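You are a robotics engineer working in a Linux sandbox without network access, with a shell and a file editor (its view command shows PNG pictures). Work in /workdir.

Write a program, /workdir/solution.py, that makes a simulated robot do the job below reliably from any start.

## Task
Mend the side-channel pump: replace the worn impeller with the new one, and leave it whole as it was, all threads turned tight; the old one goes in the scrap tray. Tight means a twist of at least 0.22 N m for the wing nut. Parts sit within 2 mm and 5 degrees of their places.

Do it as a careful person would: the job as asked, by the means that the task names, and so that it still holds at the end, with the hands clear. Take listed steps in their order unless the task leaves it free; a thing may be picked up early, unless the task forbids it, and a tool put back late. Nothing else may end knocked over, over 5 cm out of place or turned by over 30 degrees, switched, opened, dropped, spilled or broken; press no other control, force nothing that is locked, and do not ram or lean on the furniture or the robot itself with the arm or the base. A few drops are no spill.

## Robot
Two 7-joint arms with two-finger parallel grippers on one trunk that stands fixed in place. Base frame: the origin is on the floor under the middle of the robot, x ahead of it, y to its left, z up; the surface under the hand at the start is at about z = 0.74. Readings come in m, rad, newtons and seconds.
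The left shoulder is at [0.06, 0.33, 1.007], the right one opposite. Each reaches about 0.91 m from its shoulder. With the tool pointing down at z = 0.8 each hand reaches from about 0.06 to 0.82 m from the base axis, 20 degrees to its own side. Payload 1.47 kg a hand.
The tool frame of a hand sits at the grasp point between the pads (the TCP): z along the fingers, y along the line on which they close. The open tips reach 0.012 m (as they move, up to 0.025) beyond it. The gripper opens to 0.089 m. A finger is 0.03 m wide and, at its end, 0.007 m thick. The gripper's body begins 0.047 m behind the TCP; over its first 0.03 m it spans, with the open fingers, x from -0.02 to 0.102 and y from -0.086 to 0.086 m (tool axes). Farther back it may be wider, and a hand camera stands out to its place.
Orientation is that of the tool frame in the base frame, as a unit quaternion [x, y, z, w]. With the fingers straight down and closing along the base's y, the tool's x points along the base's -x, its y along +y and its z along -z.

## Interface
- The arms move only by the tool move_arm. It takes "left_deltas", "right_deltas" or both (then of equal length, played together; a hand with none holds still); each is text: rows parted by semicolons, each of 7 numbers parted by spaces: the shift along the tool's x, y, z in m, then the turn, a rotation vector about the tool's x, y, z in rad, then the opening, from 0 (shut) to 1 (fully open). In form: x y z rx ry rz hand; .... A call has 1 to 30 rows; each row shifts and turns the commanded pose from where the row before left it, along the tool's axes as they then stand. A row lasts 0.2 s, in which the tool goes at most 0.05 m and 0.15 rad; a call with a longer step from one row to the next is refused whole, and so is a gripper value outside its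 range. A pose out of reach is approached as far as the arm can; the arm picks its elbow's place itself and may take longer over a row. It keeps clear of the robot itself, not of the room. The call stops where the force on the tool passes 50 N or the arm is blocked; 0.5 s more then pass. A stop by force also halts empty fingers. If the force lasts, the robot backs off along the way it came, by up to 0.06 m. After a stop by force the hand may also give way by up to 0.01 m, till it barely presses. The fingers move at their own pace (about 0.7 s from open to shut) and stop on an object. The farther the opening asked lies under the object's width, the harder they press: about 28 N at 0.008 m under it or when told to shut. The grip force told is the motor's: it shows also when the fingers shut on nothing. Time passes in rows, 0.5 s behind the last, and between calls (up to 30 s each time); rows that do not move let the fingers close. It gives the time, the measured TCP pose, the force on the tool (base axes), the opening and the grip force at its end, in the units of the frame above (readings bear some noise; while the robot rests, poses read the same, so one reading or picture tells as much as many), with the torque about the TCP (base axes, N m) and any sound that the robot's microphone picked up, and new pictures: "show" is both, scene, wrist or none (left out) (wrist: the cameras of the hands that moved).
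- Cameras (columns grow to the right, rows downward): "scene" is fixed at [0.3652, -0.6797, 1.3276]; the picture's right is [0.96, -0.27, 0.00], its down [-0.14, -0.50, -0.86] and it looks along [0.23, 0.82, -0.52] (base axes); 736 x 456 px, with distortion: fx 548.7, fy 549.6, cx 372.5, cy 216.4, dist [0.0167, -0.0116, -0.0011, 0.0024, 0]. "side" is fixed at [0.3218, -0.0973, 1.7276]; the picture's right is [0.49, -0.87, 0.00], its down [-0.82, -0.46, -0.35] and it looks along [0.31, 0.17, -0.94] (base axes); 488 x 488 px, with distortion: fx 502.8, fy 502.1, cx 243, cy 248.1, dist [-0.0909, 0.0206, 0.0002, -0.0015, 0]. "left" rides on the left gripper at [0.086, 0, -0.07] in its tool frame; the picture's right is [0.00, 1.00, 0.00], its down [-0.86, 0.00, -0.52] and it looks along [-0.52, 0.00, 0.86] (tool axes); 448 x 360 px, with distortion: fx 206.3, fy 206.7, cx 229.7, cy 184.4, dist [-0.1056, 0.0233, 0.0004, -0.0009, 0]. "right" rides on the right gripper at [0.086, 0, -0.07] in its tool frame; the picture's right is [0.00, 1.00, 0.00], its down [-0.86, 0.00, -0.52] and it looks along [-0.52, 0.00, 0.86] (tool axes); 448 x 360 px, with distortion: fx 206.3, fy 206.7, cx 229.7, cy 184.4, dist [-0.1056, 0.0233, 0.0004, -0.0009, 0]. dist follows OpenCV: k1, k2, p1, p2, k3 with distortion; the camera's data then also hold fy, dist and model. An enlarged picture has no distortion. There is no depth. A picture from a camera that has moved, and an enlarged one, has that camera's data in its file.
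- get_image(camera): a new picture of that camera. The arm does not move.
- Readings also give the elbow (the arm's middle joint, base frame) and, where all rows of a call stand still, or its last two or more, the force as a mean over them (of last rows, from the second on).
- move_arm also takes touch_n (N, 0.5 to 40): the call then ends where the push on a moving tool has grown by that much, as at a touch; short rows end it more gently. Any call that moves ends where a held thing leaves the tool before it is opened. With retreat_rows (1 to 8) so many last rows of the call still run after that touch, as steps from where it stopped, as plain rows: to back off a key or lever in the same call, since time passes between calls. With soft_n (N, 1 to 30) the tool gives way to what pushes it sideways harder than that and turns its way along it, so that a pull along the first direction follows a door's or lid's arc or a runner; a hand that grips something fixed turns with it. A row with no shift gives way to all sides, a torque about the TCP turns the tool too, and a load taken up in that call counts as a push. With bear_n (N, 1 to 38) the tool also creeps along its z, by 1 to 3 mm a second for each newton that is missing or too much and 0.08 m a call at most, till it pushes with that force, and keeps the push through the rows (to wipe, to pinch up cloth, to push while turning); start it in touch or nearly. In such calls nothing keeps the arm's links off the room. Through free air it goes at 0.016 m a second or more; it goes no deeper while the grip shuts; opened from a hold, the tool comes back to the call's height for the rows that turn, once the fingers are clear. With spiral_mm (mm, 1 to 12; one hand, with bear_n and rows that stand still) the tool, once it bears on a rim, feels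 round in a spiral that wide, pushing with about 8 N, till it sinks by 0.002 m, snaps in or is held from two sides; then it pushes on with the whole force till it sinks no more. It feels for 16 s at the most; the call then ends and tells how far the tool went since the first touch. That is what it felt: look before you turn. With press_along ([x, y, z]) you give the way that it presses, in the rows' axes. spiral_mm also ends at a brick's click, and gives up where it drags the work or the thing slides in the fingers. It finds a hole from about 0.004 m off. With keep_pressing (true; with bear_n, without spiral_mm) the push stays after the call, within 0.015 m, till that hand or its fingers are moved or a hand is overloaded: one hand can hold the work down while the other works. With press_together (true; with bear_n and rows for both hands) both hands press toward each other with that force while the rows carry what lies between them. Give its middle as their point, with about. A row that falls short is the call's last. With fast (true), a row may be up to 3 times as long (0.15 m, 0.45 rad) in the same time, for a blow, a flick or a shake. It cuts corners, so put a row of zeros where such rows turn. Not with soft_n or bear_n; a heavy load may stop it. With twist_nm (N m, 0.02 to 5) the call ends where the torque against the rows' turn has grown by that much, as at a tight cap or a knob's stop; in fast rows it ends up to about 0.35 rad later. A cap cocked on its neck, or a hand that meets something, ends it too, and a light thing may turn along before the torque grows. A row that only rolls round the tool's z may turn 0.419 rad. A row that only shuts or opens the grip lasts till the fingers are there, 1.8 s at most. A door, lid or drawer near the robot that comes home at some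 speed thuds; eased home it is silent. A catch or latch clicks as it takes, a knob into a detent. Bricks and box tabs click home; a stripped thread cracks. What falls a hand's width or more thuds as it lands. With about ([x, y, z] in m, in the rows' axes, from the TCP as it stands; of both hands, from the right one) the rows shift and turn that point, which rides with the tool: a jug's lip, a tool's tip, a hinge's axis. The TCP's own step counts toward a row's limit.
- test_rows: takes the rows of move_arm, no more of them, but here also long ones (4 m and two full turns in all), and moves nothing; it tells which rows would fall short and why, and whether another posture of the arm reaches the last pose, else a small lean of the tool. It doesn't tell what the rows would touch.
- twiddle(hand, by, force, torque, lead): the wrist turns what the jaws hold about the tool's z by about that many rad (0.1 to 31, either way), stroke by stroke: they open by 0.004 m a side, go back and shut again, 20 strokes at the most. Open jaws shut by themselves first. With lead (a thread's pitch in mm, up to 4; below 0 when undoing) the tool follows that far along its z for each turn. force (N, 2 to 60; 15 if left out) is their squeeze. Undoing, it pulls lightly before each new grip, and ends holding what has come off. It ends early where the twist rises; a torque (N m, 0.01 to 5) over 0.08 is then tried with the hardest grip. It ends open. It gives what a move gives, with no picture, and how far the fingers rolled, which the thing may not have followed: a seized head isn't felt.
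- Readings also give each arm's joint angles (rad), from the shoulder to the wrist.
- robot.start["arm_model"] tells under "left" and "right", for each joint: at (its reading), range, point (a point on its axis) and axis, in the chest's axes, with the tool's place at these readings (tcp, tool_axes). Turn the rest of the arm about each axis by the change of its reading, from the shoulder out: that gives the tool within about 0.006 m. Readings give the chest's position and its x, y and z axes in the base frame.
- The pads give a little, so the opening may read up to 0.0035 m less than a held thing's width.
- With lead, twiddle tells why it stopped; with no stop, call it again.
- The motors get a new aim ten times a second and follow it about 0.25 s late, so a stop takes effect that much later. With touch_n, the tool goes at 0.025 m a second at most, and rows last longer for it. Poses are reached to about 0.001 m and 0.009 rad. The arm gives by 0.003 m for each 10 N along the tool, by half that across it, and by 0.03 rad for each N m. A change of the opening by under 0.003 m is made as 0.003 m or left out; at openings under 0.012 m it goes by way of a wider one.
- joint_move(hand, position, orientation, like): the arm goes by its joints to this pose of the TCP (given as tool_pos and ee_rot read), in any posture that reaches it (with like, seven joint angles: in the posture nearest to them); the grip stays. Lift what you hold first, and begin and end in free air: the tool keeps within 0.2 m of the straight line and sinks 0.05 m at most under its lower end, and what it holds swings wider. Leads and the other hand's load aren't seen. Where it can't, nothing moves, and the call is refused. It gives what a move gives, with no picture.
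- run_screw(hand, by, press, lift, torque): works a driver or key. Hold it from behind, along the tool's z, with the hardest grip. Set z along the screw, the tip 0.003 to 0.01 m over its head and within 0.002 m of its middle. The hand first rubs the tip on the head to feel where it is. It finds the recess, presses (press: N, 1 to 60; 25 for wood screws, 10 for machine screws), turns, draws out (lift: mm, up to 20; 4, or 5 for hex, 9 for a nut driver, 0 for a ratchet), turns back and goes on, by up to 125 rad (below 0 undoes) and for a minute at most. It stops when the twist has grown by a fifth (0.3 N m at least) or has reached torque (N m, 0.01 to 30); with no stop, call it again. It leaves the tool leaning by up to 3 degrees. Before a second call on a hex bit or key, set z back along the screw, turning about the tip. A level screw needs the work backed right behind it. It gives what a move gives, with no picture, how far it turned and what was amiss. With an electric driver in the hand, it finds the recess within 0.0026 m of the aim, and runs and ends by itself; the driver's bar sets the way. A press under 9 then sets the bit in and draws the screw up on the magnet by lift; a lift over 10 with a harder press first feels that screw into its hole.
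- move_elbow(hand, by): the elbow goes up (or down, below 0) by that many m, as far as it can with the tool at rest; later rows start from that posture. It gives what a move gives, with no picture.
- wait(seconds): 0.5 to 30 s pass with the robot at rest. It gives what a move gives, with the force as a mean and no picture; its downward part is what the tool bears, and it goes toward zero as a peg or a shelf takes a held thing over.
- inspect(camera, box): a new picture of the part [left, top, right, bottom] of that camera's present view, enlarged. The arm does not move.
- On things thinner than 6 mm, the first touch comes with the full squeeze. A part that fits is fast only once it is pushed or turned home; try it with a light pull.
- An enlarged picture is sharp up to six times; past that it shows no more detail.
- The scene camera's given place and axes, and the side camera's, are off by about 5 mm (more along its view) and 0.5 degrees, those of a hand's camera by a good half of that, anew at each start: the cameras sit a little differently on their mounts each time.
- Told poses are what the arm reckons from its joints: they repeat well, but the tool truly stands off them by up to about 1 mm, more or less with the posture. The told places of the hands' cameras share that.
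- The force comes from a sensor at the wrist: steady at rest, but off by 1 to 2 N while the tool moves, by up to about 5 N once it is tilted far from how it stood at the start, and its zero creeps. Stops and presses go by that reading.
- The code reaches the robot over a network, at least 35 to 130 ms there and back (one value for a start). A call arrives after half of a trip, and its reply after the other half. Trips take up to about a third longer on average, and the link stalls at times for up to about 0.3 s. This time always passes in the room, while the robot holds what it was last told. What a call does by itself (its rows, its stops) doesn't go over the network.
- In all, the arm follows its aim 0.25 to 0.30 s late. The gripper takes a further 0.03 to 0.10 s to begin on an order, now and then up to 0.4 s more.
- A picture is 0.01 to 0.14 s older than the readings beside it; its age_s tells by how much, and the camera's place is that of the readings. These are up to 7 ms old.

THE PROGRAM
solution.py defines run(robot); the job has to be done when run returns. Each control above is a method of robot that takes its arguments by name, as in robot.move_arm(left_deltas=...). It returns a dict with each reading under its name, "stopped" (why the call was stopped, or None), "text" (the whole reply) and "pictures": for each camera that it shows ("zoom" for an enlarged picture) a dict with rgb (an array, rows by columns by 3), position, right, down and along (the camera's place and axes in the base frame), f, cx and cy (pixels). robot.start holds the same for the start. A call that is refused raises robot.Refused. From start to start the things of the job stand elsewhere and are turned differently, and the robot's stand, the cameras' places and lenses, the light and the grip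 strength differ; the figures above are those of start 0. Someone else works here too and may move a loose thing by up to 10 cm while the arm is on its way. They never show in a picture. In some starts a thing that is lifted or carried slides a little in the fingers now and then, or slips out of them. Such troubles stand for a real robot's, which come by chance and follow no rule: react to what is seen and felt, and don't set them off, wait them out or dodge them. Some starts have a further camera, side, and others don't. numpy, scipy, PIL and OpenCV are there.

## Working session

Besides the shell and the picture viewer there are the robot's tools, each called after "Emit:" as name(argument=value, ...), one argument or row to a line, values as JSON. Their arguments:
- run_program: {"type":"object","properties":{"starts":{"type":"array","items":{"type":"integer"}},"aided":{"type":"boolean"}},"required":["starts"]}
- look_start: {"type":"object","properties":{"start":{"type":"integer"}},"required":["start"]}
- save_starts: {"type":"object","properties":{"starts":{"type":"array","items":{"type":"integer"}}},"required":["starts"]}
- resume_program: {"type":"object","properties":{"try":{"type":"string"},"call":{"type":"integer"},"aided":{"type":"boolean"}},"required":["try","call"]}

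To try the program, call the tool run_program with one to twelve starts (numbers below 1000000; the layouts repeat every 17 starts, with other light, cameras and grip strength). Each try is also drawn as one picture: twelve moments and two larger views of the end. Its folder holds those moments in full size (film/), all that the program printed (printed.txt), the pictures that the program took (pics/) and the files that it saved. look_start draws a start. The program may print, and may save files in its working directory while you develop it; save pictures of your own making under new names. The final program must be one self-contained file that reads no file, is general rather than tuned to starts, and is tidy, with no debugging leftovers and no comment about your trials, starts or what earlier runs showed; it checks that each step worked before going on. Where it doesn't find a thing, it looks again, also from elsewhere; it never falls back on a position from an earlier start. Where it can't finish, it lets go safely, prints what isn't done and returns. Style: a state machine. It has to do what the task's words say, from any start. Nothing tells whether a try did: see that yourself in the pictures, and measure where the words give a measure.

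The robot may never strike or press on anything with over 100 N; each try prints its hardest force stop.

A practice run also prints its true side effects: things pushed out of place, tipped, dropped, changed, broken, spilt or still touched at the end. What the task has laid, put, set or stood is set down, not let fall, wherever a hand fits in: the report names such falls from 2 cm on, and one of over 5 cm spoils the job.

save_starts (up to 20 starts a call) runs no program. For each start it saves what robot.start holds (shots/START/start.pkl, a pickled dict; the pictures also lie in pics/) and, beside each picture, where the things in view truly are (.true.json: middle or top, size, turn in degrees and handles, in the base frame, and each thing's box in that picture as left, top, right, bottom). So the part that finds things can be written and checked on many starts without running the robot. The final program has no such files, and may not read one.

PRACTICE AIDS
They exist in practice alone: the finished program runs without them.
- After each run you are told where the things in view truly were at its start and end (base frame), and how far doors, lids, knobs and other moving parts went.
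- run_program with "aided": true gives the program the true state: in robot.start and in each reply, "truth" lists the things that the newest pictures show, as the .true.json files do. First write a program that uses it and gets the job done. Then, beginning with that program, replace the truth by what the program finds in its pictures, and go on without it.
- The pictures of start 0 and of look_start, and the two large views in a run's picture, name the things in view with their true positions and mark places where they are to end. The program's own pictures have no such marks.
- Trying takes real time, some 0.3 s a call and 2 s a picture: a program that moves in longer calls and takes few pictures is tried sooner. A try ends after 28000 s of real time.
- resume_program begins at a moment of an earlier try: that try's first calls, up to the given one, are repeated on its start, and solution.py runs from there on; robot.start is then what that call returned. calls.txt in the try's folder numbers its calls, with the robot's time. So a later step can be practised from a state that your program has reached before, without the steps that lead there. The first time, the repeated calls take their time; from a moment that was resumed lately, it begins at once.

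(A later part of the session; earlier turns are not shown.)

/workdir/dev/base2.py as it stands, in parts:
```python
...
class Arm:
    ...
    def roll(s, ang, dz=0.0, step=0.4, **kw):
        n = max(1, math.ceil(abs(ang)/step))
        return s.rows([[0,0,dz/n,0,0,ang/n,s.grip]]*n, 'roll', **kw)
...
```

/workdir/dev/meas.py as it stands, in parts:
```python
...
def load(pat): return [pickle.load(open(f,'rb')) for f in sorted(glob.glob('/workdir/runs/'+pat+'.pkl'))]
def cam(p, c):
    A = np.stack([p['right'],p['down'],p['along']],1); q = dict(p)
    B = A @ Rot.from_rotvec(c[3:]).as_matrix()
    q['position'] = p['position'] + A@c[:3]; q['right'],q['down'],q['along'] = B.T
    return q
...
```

View /workdir/tmp/m.png

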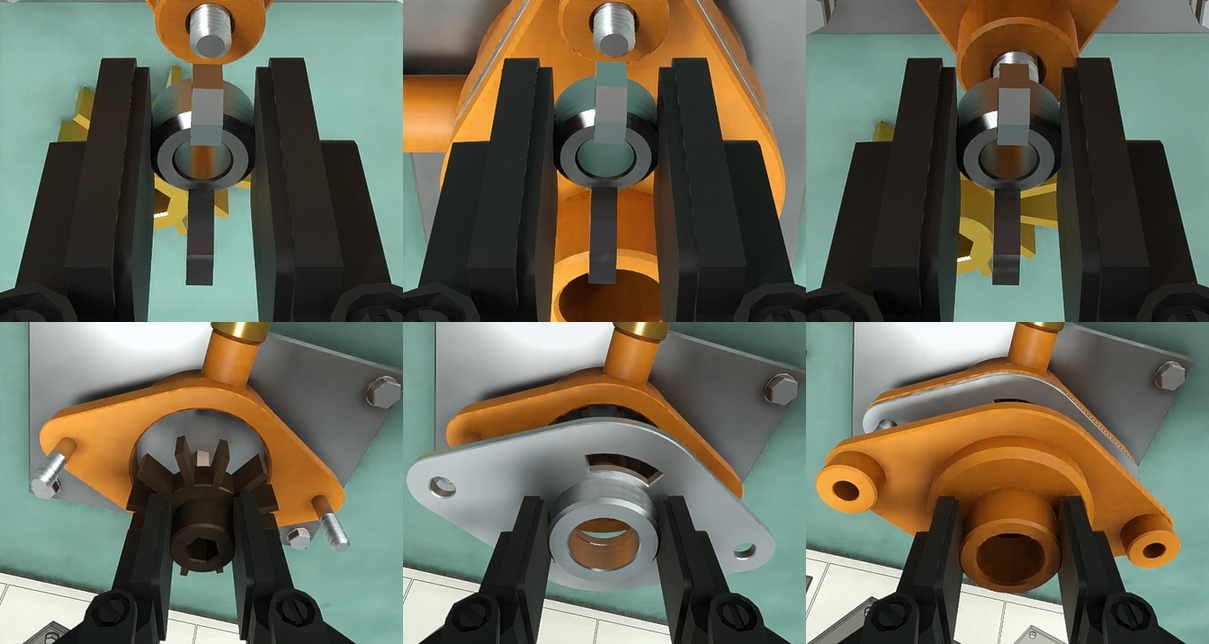

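```bash
cd /workdir; mkdir -p src; cat > src/a_head.py <<'EOF'
"""Replace the impeller of the side-channel pump.

The parts are found by fitting their shapes to the edges in the wrist cameras' pictures. A state
machine takes the pump apart, scraps the worn impeller, and builds the pump up with the new one.
Poses are 4 x 4 matrices; a part's origin is the middle of its foot, with z along its axis.
"""
import math

import cv2
import numpy as np
from scipy.optimize import least_squares
from scipy.spatial import ConvexHull
from scipy.spatial.transform import Rotation

MM = 0.001
DEG = math.pi / 180
BENCH = 0.74
UP = np.array([0.0, 0.0, 1.0])


# ---------------------------------------------------------------- poses

def pose(position=(0, 0, 0), turn=(0, 0, 0)):
    """Pose from a position and a rotation vector."""
    matrix = np.eye(4)
    matrix[:3, :3] = cv2.Rodrigues(np.array(turn, float))[0]
    matrix[:3, 3] = position
    return matrix


def level(position=(0, 0, 0), yaw=0.0):
    return pose(position, (0, 0, yaw))


def lifted(matrix, height):
    return pose((0, 0, height)) @ matrix


def nudged(matrix, step):
    """Shift a pose and turn it about its own origin, both along the outer frame's axes."""
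    moved = pose(turn=step[3:]) @ matrix
    moved[:3, 3] = matrix[:3, 3] + step[:3]
    return moved


def inverse(matrix):
    return np.linalg.inv(matrix)


def apply(matrix, points):
    return np.asarray(points, float) @ matrix[:3, :3].T + matrix[:3, 3]


def turn_between(start, end):
    """Rotation vector from one pose to another, in the first one's axes."""
    return Rotation.from_matrix(start[:3, :3].T @ end[:3, :3]).as_rotvec()


def heading(matrix):
    """Yaw of a part, or of a tool that points down, taken from its y axis."""
    return math.atan2(-matrix[0, 1], matrix[1, 1])


def tilt(matrix):
    return math.acos(np.clip(matrix[2, 2], -1, 1))


def wrapped(angle, period=2 * math.pi):
    return (angle + period / 2) % period - period / 2


def apart(first, second):
    """Horizontal distance between two poses."""
    return float(np.linalg.norm(first[:2, 3] - second[:2, 3]))


EOF
cat > src/b_shapes.py <<'EOF'
# ---------------------------------------------------------------- shapes

class Shape:
    """A body made of convex solids, with the rims of its holes. Both are given as points in mm."""

    def __init__(self, solids, rims=(), spacing=2.5):
        self.solids = [np.asarray(solid, float) * MM for solid in solids]
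        self.planes = []
        lines = []
        for solid in self.solids:
            hull = ConvexHull(solid)
            self.planes.append(np.unique(hull.equations.round(6), axis=0))
            for face, neighbours in enumerate(hull.neighbors):
                for other in neighbours[neighbours > face]:
                    ends = solid[np.intersect1d(hull.simplices[face], hull.simplices[other])]
                    normals = hull.equations[[face, other], :3]
                    if normals[0] @ normals[1] < 0.9999:
                        lines.append((*ends, *normals, normals[0] @ normals[1] < 0.85))
        for points, facing in rims:
            points = np.asarray(points, float) * MM
            lines += [(a, b, facing * UP, facing * UP, True)
                      for a, b in zip(points, np.roll(points, 1, axis=0))]
        samples = []
        for a, b, left, right, sharp in lines:
            length = np.linalg.norm(b - a)
            count = max(1, round(length / (spacing * MM)))
            samples += [(a + (b - a) * (i + 0.5) / count, (b - a) / length, left, right, sharp)
                        for i in range(count)]
        self.points, self.tangents, self.left, self.right, self.sharp = map(np.array, zip(*samples))
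        self.corners = np.vstack(self.solids)
        self.middle = (self.corners.min(0) + self.corners.max(0)) / 2
        self.radius = float(np.linalg.norm(self.corners - self.middle, axis=1).max())

    def hides(self, points, eye):
        """Which of the points this shape hides from the eye (all in the shape's frame)."""
        hidden = np.zeros(len(points), bool)
        for planes in self.planes:
            height = points @ planes[:, :3].T + planes[:, 3] + 0.15 * MM
            slope = (eye - points) @ planes[:, :3].T
            crossing = -height / np.where(np.abs(slope) < 1e-12, 1e-12, slope)
            enters = np.where(slope < 0, crossing, 0).max(1)
            leaves = np.where(slope >= 0, crossing, 1).min(1)
            hidden |= np.maximum(enters, 0) < np.minimum(leaves, 1)
        return hidden

    def edges(self, at, eye, screens=(), most=None):
        """Points and tangents of the edges seen from the eye; screens are (shape, pose) pairs."""
        own_eye = apply(inverse(at), eye)
        sight = own_eye - self.points
        left, right = (sight * self.left).sum(1) > 0, (sight * self.right).sum(1) > 0
        index = np.flatnonzero((left != right) | (self.sharp & left))
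        if most and len(index) > most:
            index = np.random.default_rng(0).choice(index, most, replace=False)
        index = index[~self.hides(self.points[index], own_eye)]
        for shape, place in screens:
            into = inverse(place)
            index = index[~shape.hides(apply(into @ at, self.points[index]), apply(into, eye))]
        return self.points[index], self.tangents[index]

    def clearance(self, points):
        """A lower bound of each point's distance from the shape, below zero inside it."""
        return np.min([(points @ planes[:, :3].T + planes[:, 3]).max(1) for planes in self.planes], 0)


def ring(radius, z, y=0.0, sides=None, x=0.0):
    sides = sides or int(np.clip(4 * round(radius * 0.7), 16, 48))
    angles = np.arange(sides) * 2 * math.pi / sides
    return np.column_stack([x + radius * np.sin(angles), y + radius * np.cos(angles), np.full(sides, z)])


def lathed(profile, y=0.0, sides=None, x=0.0):
    """Solid of revolution from (radius, z) pairs."""
    sides = sides or len(ring(max(radius for radius, _ in profile), 0))
    return np.vstack([ring(radius, z, y, sides, x) for radius, z in profile])


def block(xs, ys, zs):
    return np.array([(x, y, z) for x in xs for y in ys for z in zs], float)


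def flange(*layers):
    """The two-eared outline that housing, plate and cover share, from (inset, z) pairs."""
    return np.vstack([ring(radius - inset, z, y, 36) for inset, z in layers
                      for radius, y in ((42.4, 0), (12.0, STUD_Y), (12.0, -STUD_Y))])


def stacked(*pieces):
    """Solids and rims of several (solids, rims, height) pieces, one above the other."""
    return ([solid + (0, 0, z) for solids, _, z in pieces for solid in solids],
            [(points + (0, 0, z), facing) for _, rims, z in pieces for points, facing in rims])


STUD_Y = 62.0
STUDS = (-STUD_Y, STUD_Y)
IMPELLER_Z, PLATE_Z, COVER_Z, NUT_Z, SHAFT_TOP, STUD_TOP = 30.0, 44.0, 49.0, 68.0, 53.0, 75.5
PITCH = 1.25 * MM

HOUSING = ([block((-63, 63), (-94, 94), (0, 8)), lathed([(40, 8), (40, 30)]),
            flange((0, 30), (0, 43.3), (0.7, 44)),
            lathed([(11, -58), (11, -30)])[:, [2, 0, 1]] + (0, 0, 22),
            lathed([(12.5, -68), (12.5, -58)])[:, [2, 0, 1]] + (0, 0, 22)]
           + [lathed([(3, 44), (3, 74.7), (2.3, STUD_TOP)], y) for y in STUDS],
           [(ring(32.4, 43.9), 1)])
SHAFT = [lathed([(5.77, 34), (5.77, 50.6), (3.9, SHAFT_TOP)], sides=6)], []
PORT = np.array([(r * math.cos(a * DEG), r * math.sin(a * DEG), 4.8)
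                 for r, way in ((22.3, 1), (30.2, -1)) for a in range(-30 * way, 31 * way, 10 * way)])
PLATE = ([flange((0, 0), (0, 4.3), (0.5, 4.8)), lathed([(20.8, 4.8), (20.8, 17), (19.6, 18)])],
         [(ring(12.7, 17.9), 1), (PORT, 1), (PORT * (-1, 1, 1), 1), (ring(12.7, 0), -1)]
         + [(ring(3.6, z, y), facing) for y in STUDS for z, facing in ((4.8, 1), (0, -1))])
COVER = ([flange((0, 0), (0, 9), (1, 10)), lathed([(32.4, 10), (32.4, 17.6), (31.2, 18.8)]),
          lathed([(17.9, 18.8), (17.9, 37.2), (17.1, 38)])]
         + [lathed([(11.2, 10), (11.2, 18), (10.2, 19)], y) for y in STUDS],
         [(ring(11.8, 37.9), 1)] + [(ring(3.7, z, y), facing) for y in STUDS
                                    for z, facing in ((18.9, 1), (0, -1))])
IMPELLER = ([lathed([(17.6, 0), (17.6, 13.5)]), lathed([(11.8, 13.5), (11.8, 27.3), (11.1, 28)])]
            + [apply(level(yaw=k * 30 * DEG), block((17, 31.8), (-1.7, 1.7), (0, 13.5)))
               for k in range(12)],
            [(ring(6.1, 28, sides=6), 1), (ring(6.1, 0, sides=6), -1)])
WING = [(6, 4), (11, 4.3), (18.7, 12), (19.2, 18), (15.7, 20.3), (10.7, 19.3), (6, 11)]
NUT = ([lathed([(8.3, 0), (8.3, 9.4), (6.3, 11.2)])]
       + [np.array([(way * x, y, z) for x, z in WING for y in (-2, 2)]) for way in (1, -1)],
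       [(ring(4.2, 11.1), 1), (ring(4.2, 0), -1)])
TRAY = ([block((-60, 60), (-70, 70), (0, 4))]
        + [block((way * 56, way * 60), (-70, 70), (0, 35)) for way in (1, -1)]
        + [block((-60, 60), (way * 66, way * 70), (0, 35)) for way in (1, -1)], [])

CLOSED_PUMP = Shape(*stacked((*HOUSING, 0), (*PLATE, PLATE_Z), (*COVER, COVER_Z)))
OPEN_PUMP = Shape(*HOUSING)
SHAFT_SHAPE = Shape(*SHAFT, spacing=0.7)
PLATE_SHAPE = Shape(*PLATE)
COVER_SHAPE = Shape(*COVER)
IMPELLER_SHAPE = Shape(*IMPELLER, spacing=1.5)
NUT_SHAPE = Shape(*NUT, spacing=0.8)
TRAY_SHAPE = Shape(*TRAY, spacing=4)


def fingertip(opening):
    """How far the fingertips reach beyond the TCP at this opening."""
    return math.sqrt(0.055 ** 2 - (opening / 2 - 0.009) ** 2) - 0.030


def gripper_shape(opening):
    """Fingers, links, body and camera in the tool's frame."""
    inner, tip = opening / 2 / MM, fingertip(opening) / MM
    solids = [block((-20, 40), (-60, 60), (-150, -47)), block((60, 102), (-18, 18), (-100, -80))]
    for way in (1, -1):
        solids += [block((-15, 15), (way * inner, way * (inner + 7.5)), (tip - 45, tip)),
                   block((-15, 15), (way * inner, way * (inner + 15)), (tip - 45, tip - 15)),
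                   np.vstack([block((-16, 16), (way * (inner + 2), way * (inner + 30)), (tip - 32,)),
                              block((-16, 16), (way * 5, way * (inner + 42)), (-47,))])]
    return Shape(solids, spacing=6)


EOF
cat > src/c_view.py <<'EOF'
# ---------------------------------------------------------------- pictures and fitting

class View:
    """A picture with its camera's pose and the hand that took it."""

    def __init__(self, picture, tool, opening, mount):
        self.rgb = picture["rgb"]
        self.size = np.array(self.rgb.shape[1::-1])
        self.focal = np.array([picture["f"], picture.get("fy", picture["f"])])
        self.centre = np.array([picture["cx"], picture["cy"]])
        self.distortion = picture.get("dist")
        self.told = pose(picture["position"])
        self.told[:3, :3] = np.column_stack([picture["right"], picture["down"], picture["along"]])
        self.tool = tool
        self.gripper = (gripper_shape(opening), tool)
        self.tone = cv2.GaussianBlur(np.sqrt(self.rgb.astype(np.float32) + 4), (0, 0), 0.8)
        self.faint = max(0.12, 2.2 * float(np.median(np.linalg.norm(np.diff(self.tone, axis=0), axis=2))))
        self.remount(mount)

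    def remount(self, mount):
        """Correct the camera's told pose by a shift and a turn in its own axes."""
        self.camera = self.told @ pose(mount[:3], mount[3:])
        self.eye = self.camera[:3, 3]

    def project(self, points):
        seen = (np.atleast_2d(points) - self.eye) @ self.camera[:3, :3]
        flat = seen[:, :2] / np.maximum(seen[:, 2:], 1e-3)
        if self.distortion is not None:
            k1, k2, p1, p2, k3 = self.distortion
            x, y = flat.T
            square = np.minimum(x * x + y * y, 4.0)
            flat = (flat * (1 + k1 * square + k2 * square ** 2 + k3 * square ** 3)[:, None]
                    + np.column_stack([2 * p1 * x * y + p2 * (square + 2 * x * x),
                                       p1 * (square + 2 * y * y) + 2 * p2 * x * y]))
        return self.centre + self.focal * flat

    def on_plane(self, pixel, z):
        """The point at height z that a pixel of an enlarged picture shows."""
        ray = self.camera[:3, :3] @ [*((pixel - self.centre) / self.focal), 1]
        return self.eye + ray * (z - self.eye[2]) / ray[2]

    def inside(self, pixels, margin=2):
        return ((pixels >= margin) & (pixels < self.size - 1 - margin)).all(-1)

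    def scale(self, point):
        """Pixels per metre at a point."""
        return self.focal[0] / max(0.01, (point - self.eye) @ self.camera[:3, 2])

    def outline(self, shape, at, screens=(), most=None):
        """The shape's edge points in this picture: own coordinates, pixels, normals in the picture."""
        points, tangents = shape.edges(at, self.eye, [self.gripper, *screens], most)
        pixels = self.project(apply(at, points))
        along = self.project(apply(at, points + 1e-4 * tangents)) - pixels
        normals = along[:, ::-1] * (1, -1) / (np.linalg.norm(along, axis=1, keepdims=True) + 1e-9)
        inside = self.inside(pixels)
        return points[inside], pixels[inside], normals[inside]

    def nearest_edges(self, pixels, normals, reach):
        """Offset to the best edge along each normal, and how clear that edge is (0 to 1)."""
        if not len(pixels):
            return np.zeros(0), np.zeros(0)
        steps = np.arange(-reach - 0.75, reach + 0.76, 0.25)
        grid = (pixels[:, None] + normals[:, None] * steps[:, None]).astype(np.float32)
        tones = cv2.remap(self.tone, grid, None, cv2.INTER_LINEAR, borderMode=cv2.BORDER_REPLICATE)
        strength = np.linalg.norm(tones[:, 4:] - tones[:, :-4], axis=2)
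        peak = (strength[:, 1:-1] >= strength[:, 2:]) & (strength[:, 1:-1] > strength[:, :-2])
        strength, offsets = strength[:, 1:-1] * peak, steps[3:-3]
        best = (np.sqrt(strength) * np.exp(-(offsets / reach) ** 2)).argmax(1)
        clear = strength[np.arange(len(best)), best] / self.faint
        return offsets[best], np.clip(clear - 0.6, 0, 1)

    def match(self, shape, at, screens=()):
        """The share of the shape's visible edges that the picture shows."""
        _, pixels, normals = self.outline(shape, at, screens)
        if len(pixels) < 25:
            return 0.0
        slack = max(1.0, 0.3 * MM * self.scale(at[:3, 3]))
        offsets, clear = self.nearest_edges(pixels, normals, 2 * slack)
        return float(np.mean(clear * np.exp(-0.5 * (offsets / slack) ** 2)))


def fit(views, shape, at, leeway, screens=(), reaches=(8, 5, 3, 2, 1.5), frame=None, mount=None):
    """Move a pose until the shape's edges lie on those of the pictures.

    leeway holds the spread that is expected of the six pose errors, along the axes of `frame`.
    Given the camera's present `mount`, that is fitted too, and is returned with the pose.
    """
    frame = np.eye(4) if frame is None else frame
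    start = inverse(frame) @ at
    spread = np.array([*leeway, *(() if mount is None else MOUNT_LEEWAY)])
    x = np.zeros(len(spread))

    def posed(x):
        step = x * spread
        if mount is not None:
            for view in views:
                view.remount(mount + step[6:])
        return frame @ nudged(start, step[:6])

    def errors(x, pairs, noise):
        at = posed(x)
        misses = np.concatenate([((view.project(apply(at, points)) - targets) * normals).sum(1)
                                 for view, points, targets, normals, _ in pairs])
        weights = np.concatenate([pair[4] for pair in pairs])
        return np.concatenate([0.3 * weights * np.sign(misses) * np.sqrt(np.log1p((misses / noise) ** 2)), x])

    for reach in reaches:
        pairs, at = [], posed(x)
        for view in views:
            points, pixels, normals = view.outline(shape, at, screens)
            offsets, clear = view.nearest_edges(pixels, normals, reach)
            pairs.append((view, points, pixels + normals * offsets[:, None], normals, np.sqrt(clear)))
        x = least_squares(errors, x, args=(pairs, 0.35 * reach), method="lm", ftol=1e-4,
                          max_nfev=12 * len(x)).x
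    return posed(x) if mount is None else (posed(x), mount + (x * spread)[6:])


def sweep(view, shape, guesses, span, screens=(), keep=4):
    """Slide each guessed pose over the picture, up to `span` away, and return the best places."""
    middle = apply(guesses[0], shape.middle)
    shrink = min(1.0, 45 / (shape.radius * view.scale(middle)))
    small = cv2.resize(view.tone, None, fx=shrink, fy=shrink, interpolation=cv2.INTER_AREA)
    across, down = (cv2.Sobel(small, cv2.CV_32F, *order) / 8 for order in ((1, 0), (0, 1)))
    xx, yy, xy = (across ** 2).sum(2), (down ** 2).sum(2), (across * down).sum(2)
    strength = np.sqrt(xx + yy)
    clear = np.clip(strength / max(0.15, 3 * float(np.median(strength))) - 0.3, 0, 1)
    direction = 0.5 * np.arctan2(2 * xy, xx - yy)
    reach = max(2, round(span * view.scale(middle) * shrink))
    bins = 12
    maps = []
    for k in range(bins):
        response = cv2.dilate(clear * np.cos(direction - k * math.pi / bins) ** 8, np.ones((3, 3)))
        maps.append(np.pad(cv2.GaussianBlur(response, (0, 0), 0.8), reach + 1))
    found = []
    for guess in guesses:
        _, pixels, normals = view.outline(shape, guess, screens, most=350)
        if len(pixels) < 25:
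            continue
        total = np.zeros((2 * reach + 1, 2 * reach + 1), np.float32)
        kinds = np.round(np.arctan2(normals[:, 1], normals[:, 0]) * bins / math.pi).astype(int) % bins
        for (u, v), kind in zip(np.round((pixels + 0.5) * shrink + 0.5).astype(int), kinds):
            total += maps[kind][v:v + 2 * reach + 1, u:u + 2 * reach + 1]
        _, best, _, peak = cv2.minMaxLoc(total)
        old = apply(guess, shape.middle)
        new = view.on_plane(view.project(old)[0] + (np.array(peak) - reach) / shrink, old[2])
        found.append((best / (len(pixels) + 10), pose(new - old) @ guess))
    return [at for _, at in sorted(found, key=lambda pair: -pair[0])[:keep]]


MOUNT_LEEWAY = (3 * MM,) * 3 + (0.4 * DEG,) * 3
STANDING = (20 * MM, 20 * MM, 0.1 * MM, 0.1 * DEG, 0.1 * DEG, 20 * DEG)
LOOSE = (20 * MM, 20 * MM, 3 * MM, 3 * DEG, 3 * DEG, 20 * DEG)

EOF
cat > dev/off.py <<'EOF'
import pickle, glob, sys, time, os
src=''.join(open(f'/workdir/src/{n}.py').read() for n in (os.environ.get('SRC') or 'a_head b_shapes c_view').split())
exec(src)
np.set_printoptions(precision=2, suppress=True, linewidth=160)
def lv(pat, mount=np.zeros(6)):
    out=[]
    for f in sorted(glob.glob('/workdir/runs/'+pat+'.pkl')):
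        p=pickle.load(open(f,'rb')); T=np.eye(4); T[:3,:3]=p['R']; T[:3,3]=p['tcp']
        v=View(p,T,p['w'],mount); v.name=f; v.truth=p.get('truth'); out.append(v)
    return out
def draw(v, items, s=1, gain=1.0):
    im=cv2.resize(np.clip(v.rgb[...,::-1]*gain,0,255).astype(np.uint8),None,fx=s,fy=s,interpolation=cv2.INTER_CUBIC)
    for shape,at,*scr in items:
        _,px,_=v.outline(shape,at,*scr)
        for u in px:
            a,b=int(round((u[0]+.5)*s-.5)),int(round((u[1]+.5)*s-.5)); im[b:b+2,a:a+2]=(255,0,255)
    return im
def sheet(ims, cols, path='/workdir/tmp/m.png'):
    h=max(i.shape[0] for i in ims); w=max(i.shape[1] for i in ims); W=np.zeros((h*((len(ims)+cols-1)//cols),w*cols,3),np.uint8)
    for k,i in enumerate(ims): W[(k//cols)*h:(k//cols)*h+i.shape[0],(k%cols)*w:(k%cols)*w+i.shape[1]]=i
    cv2.imwrite(path,W)
def fmt(at): return f'{at[:3,3]*1e3} yaw {heading(at)/DEG:.1f} tilt {tilt(at)/DEG:.1f}'
EOF
cat > tmp/t4.py <<'EOF'
exec(open('/workdir/dev/off.py').read())
m0=np.load('/workdir/tmp/cal0.npy')[:6]
V=lv('006_start0/pump_890*'); t=time.time()
at,m=fit(V,CLOSED_PUMP,level((.62,.15,BENCH)),STANDING,reaches=(12,8,5,3,2,1.5),mount=np.zeros(6)); print(fmt(at),m*1e3,[round(v.match(CLOSED_PUMP,at),2) for v in V],time.time()-t, V[0].faint, m0*1e3)
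E=lv('007_start0/empty_side',m0); P=level((.61875,.15128,BENCH))
N=lv('007_start0/nut_820_75',m0); an=fit(N,NUT_SHAPE,level((.4686,.0299,BENCH),math.pi/2),STANDING); print(fmt(an),N[0].match(NUT_SHAPE,an))
W=lv('007_start0/worn_park',m0); aw=fit(W,IMPELLER_SHAPE,level((.380,.3,BENCH),10*DEG),STANDING); print(fmt(aw),W[0].match(IMPELLER_SHAPE,aw))
T=lv('007_start0/tray'); att=fit(T,TRAY_SHAPE,level((.64,-.2,BENCH),0),LOOSE); print(fmt(att),T[0].match(TRAY_SHAPE,att))
H=lv('007_start0/plate_grip',m0)
sheet([draw(V[2],[(CLOSED_PUMP,at)]),draw(E[0],[(OPEN_PUMP,P),(SHAFT_SHAPE,P)]),draw(N[0],[(NUT_SHAPE,an)],gain=1.6),draw(W[0],[(IMPELLER_SHAPE,aw)],gain=2),draw(T[0],[(TRAY_SHAPE,att),T[0].gripper]),draw(H[0],[(PLATE_SHAPE,lifted(P,.044)),H[0].gripper])],3)
EOF
python3 tmp/t4.py
```

```text
[618.94 151.27 740.  ] yaw -0.1 tilt 0.1 [ 2.03  1.78  0.88 10.65 -0.38  0.1 ] [0.61, 0.63, 0.59, 0.6] 0.821082353591919 0.12 [ 1.94 -0.19  2.04  0.02  0.79 -1.04]
[468.7   29.83 740.  ] yaw 89.7 tilt 0.0 0.7861647467063521
[380.39 300.52 739.98] yaw 9.5 tilt 0.1 0.6580327153393788
[ 643.27 -198.47  740.07] yaw -0.3 tilt 0.9 0.7793864474381083
```

View /workdir/tmp/m.png

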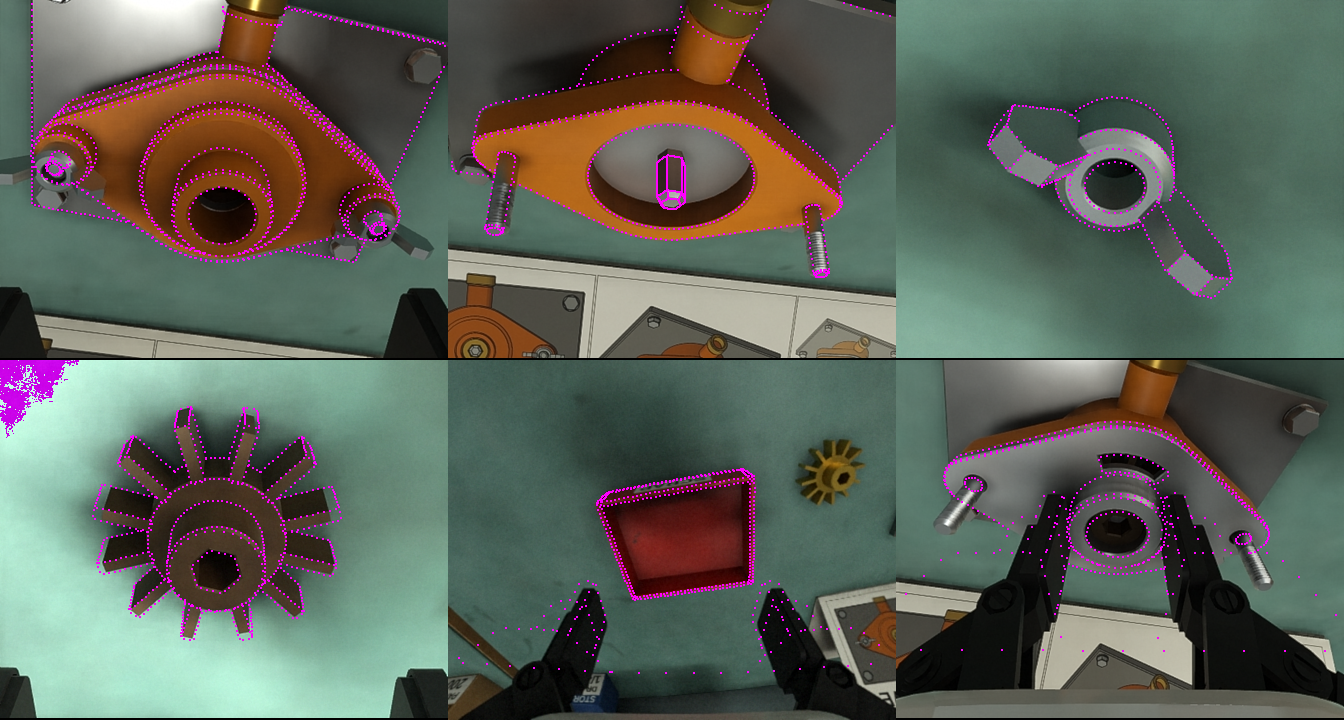

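```bash
cd /workdir; ls; wc -l src/* dev/*
```

```text
dev
pics
runs
shots
solution.py
src
start0
tmp
   76 src/a_head.py
  153 src/b_shapes.py
  153 src/c_view.py
   97 dev/base.py
   97 dev/base2.py
   18 dev/kin.py
   54 dev/meas.py
   10 dev/mont.py
   22 dev/off.py
  680 total
```

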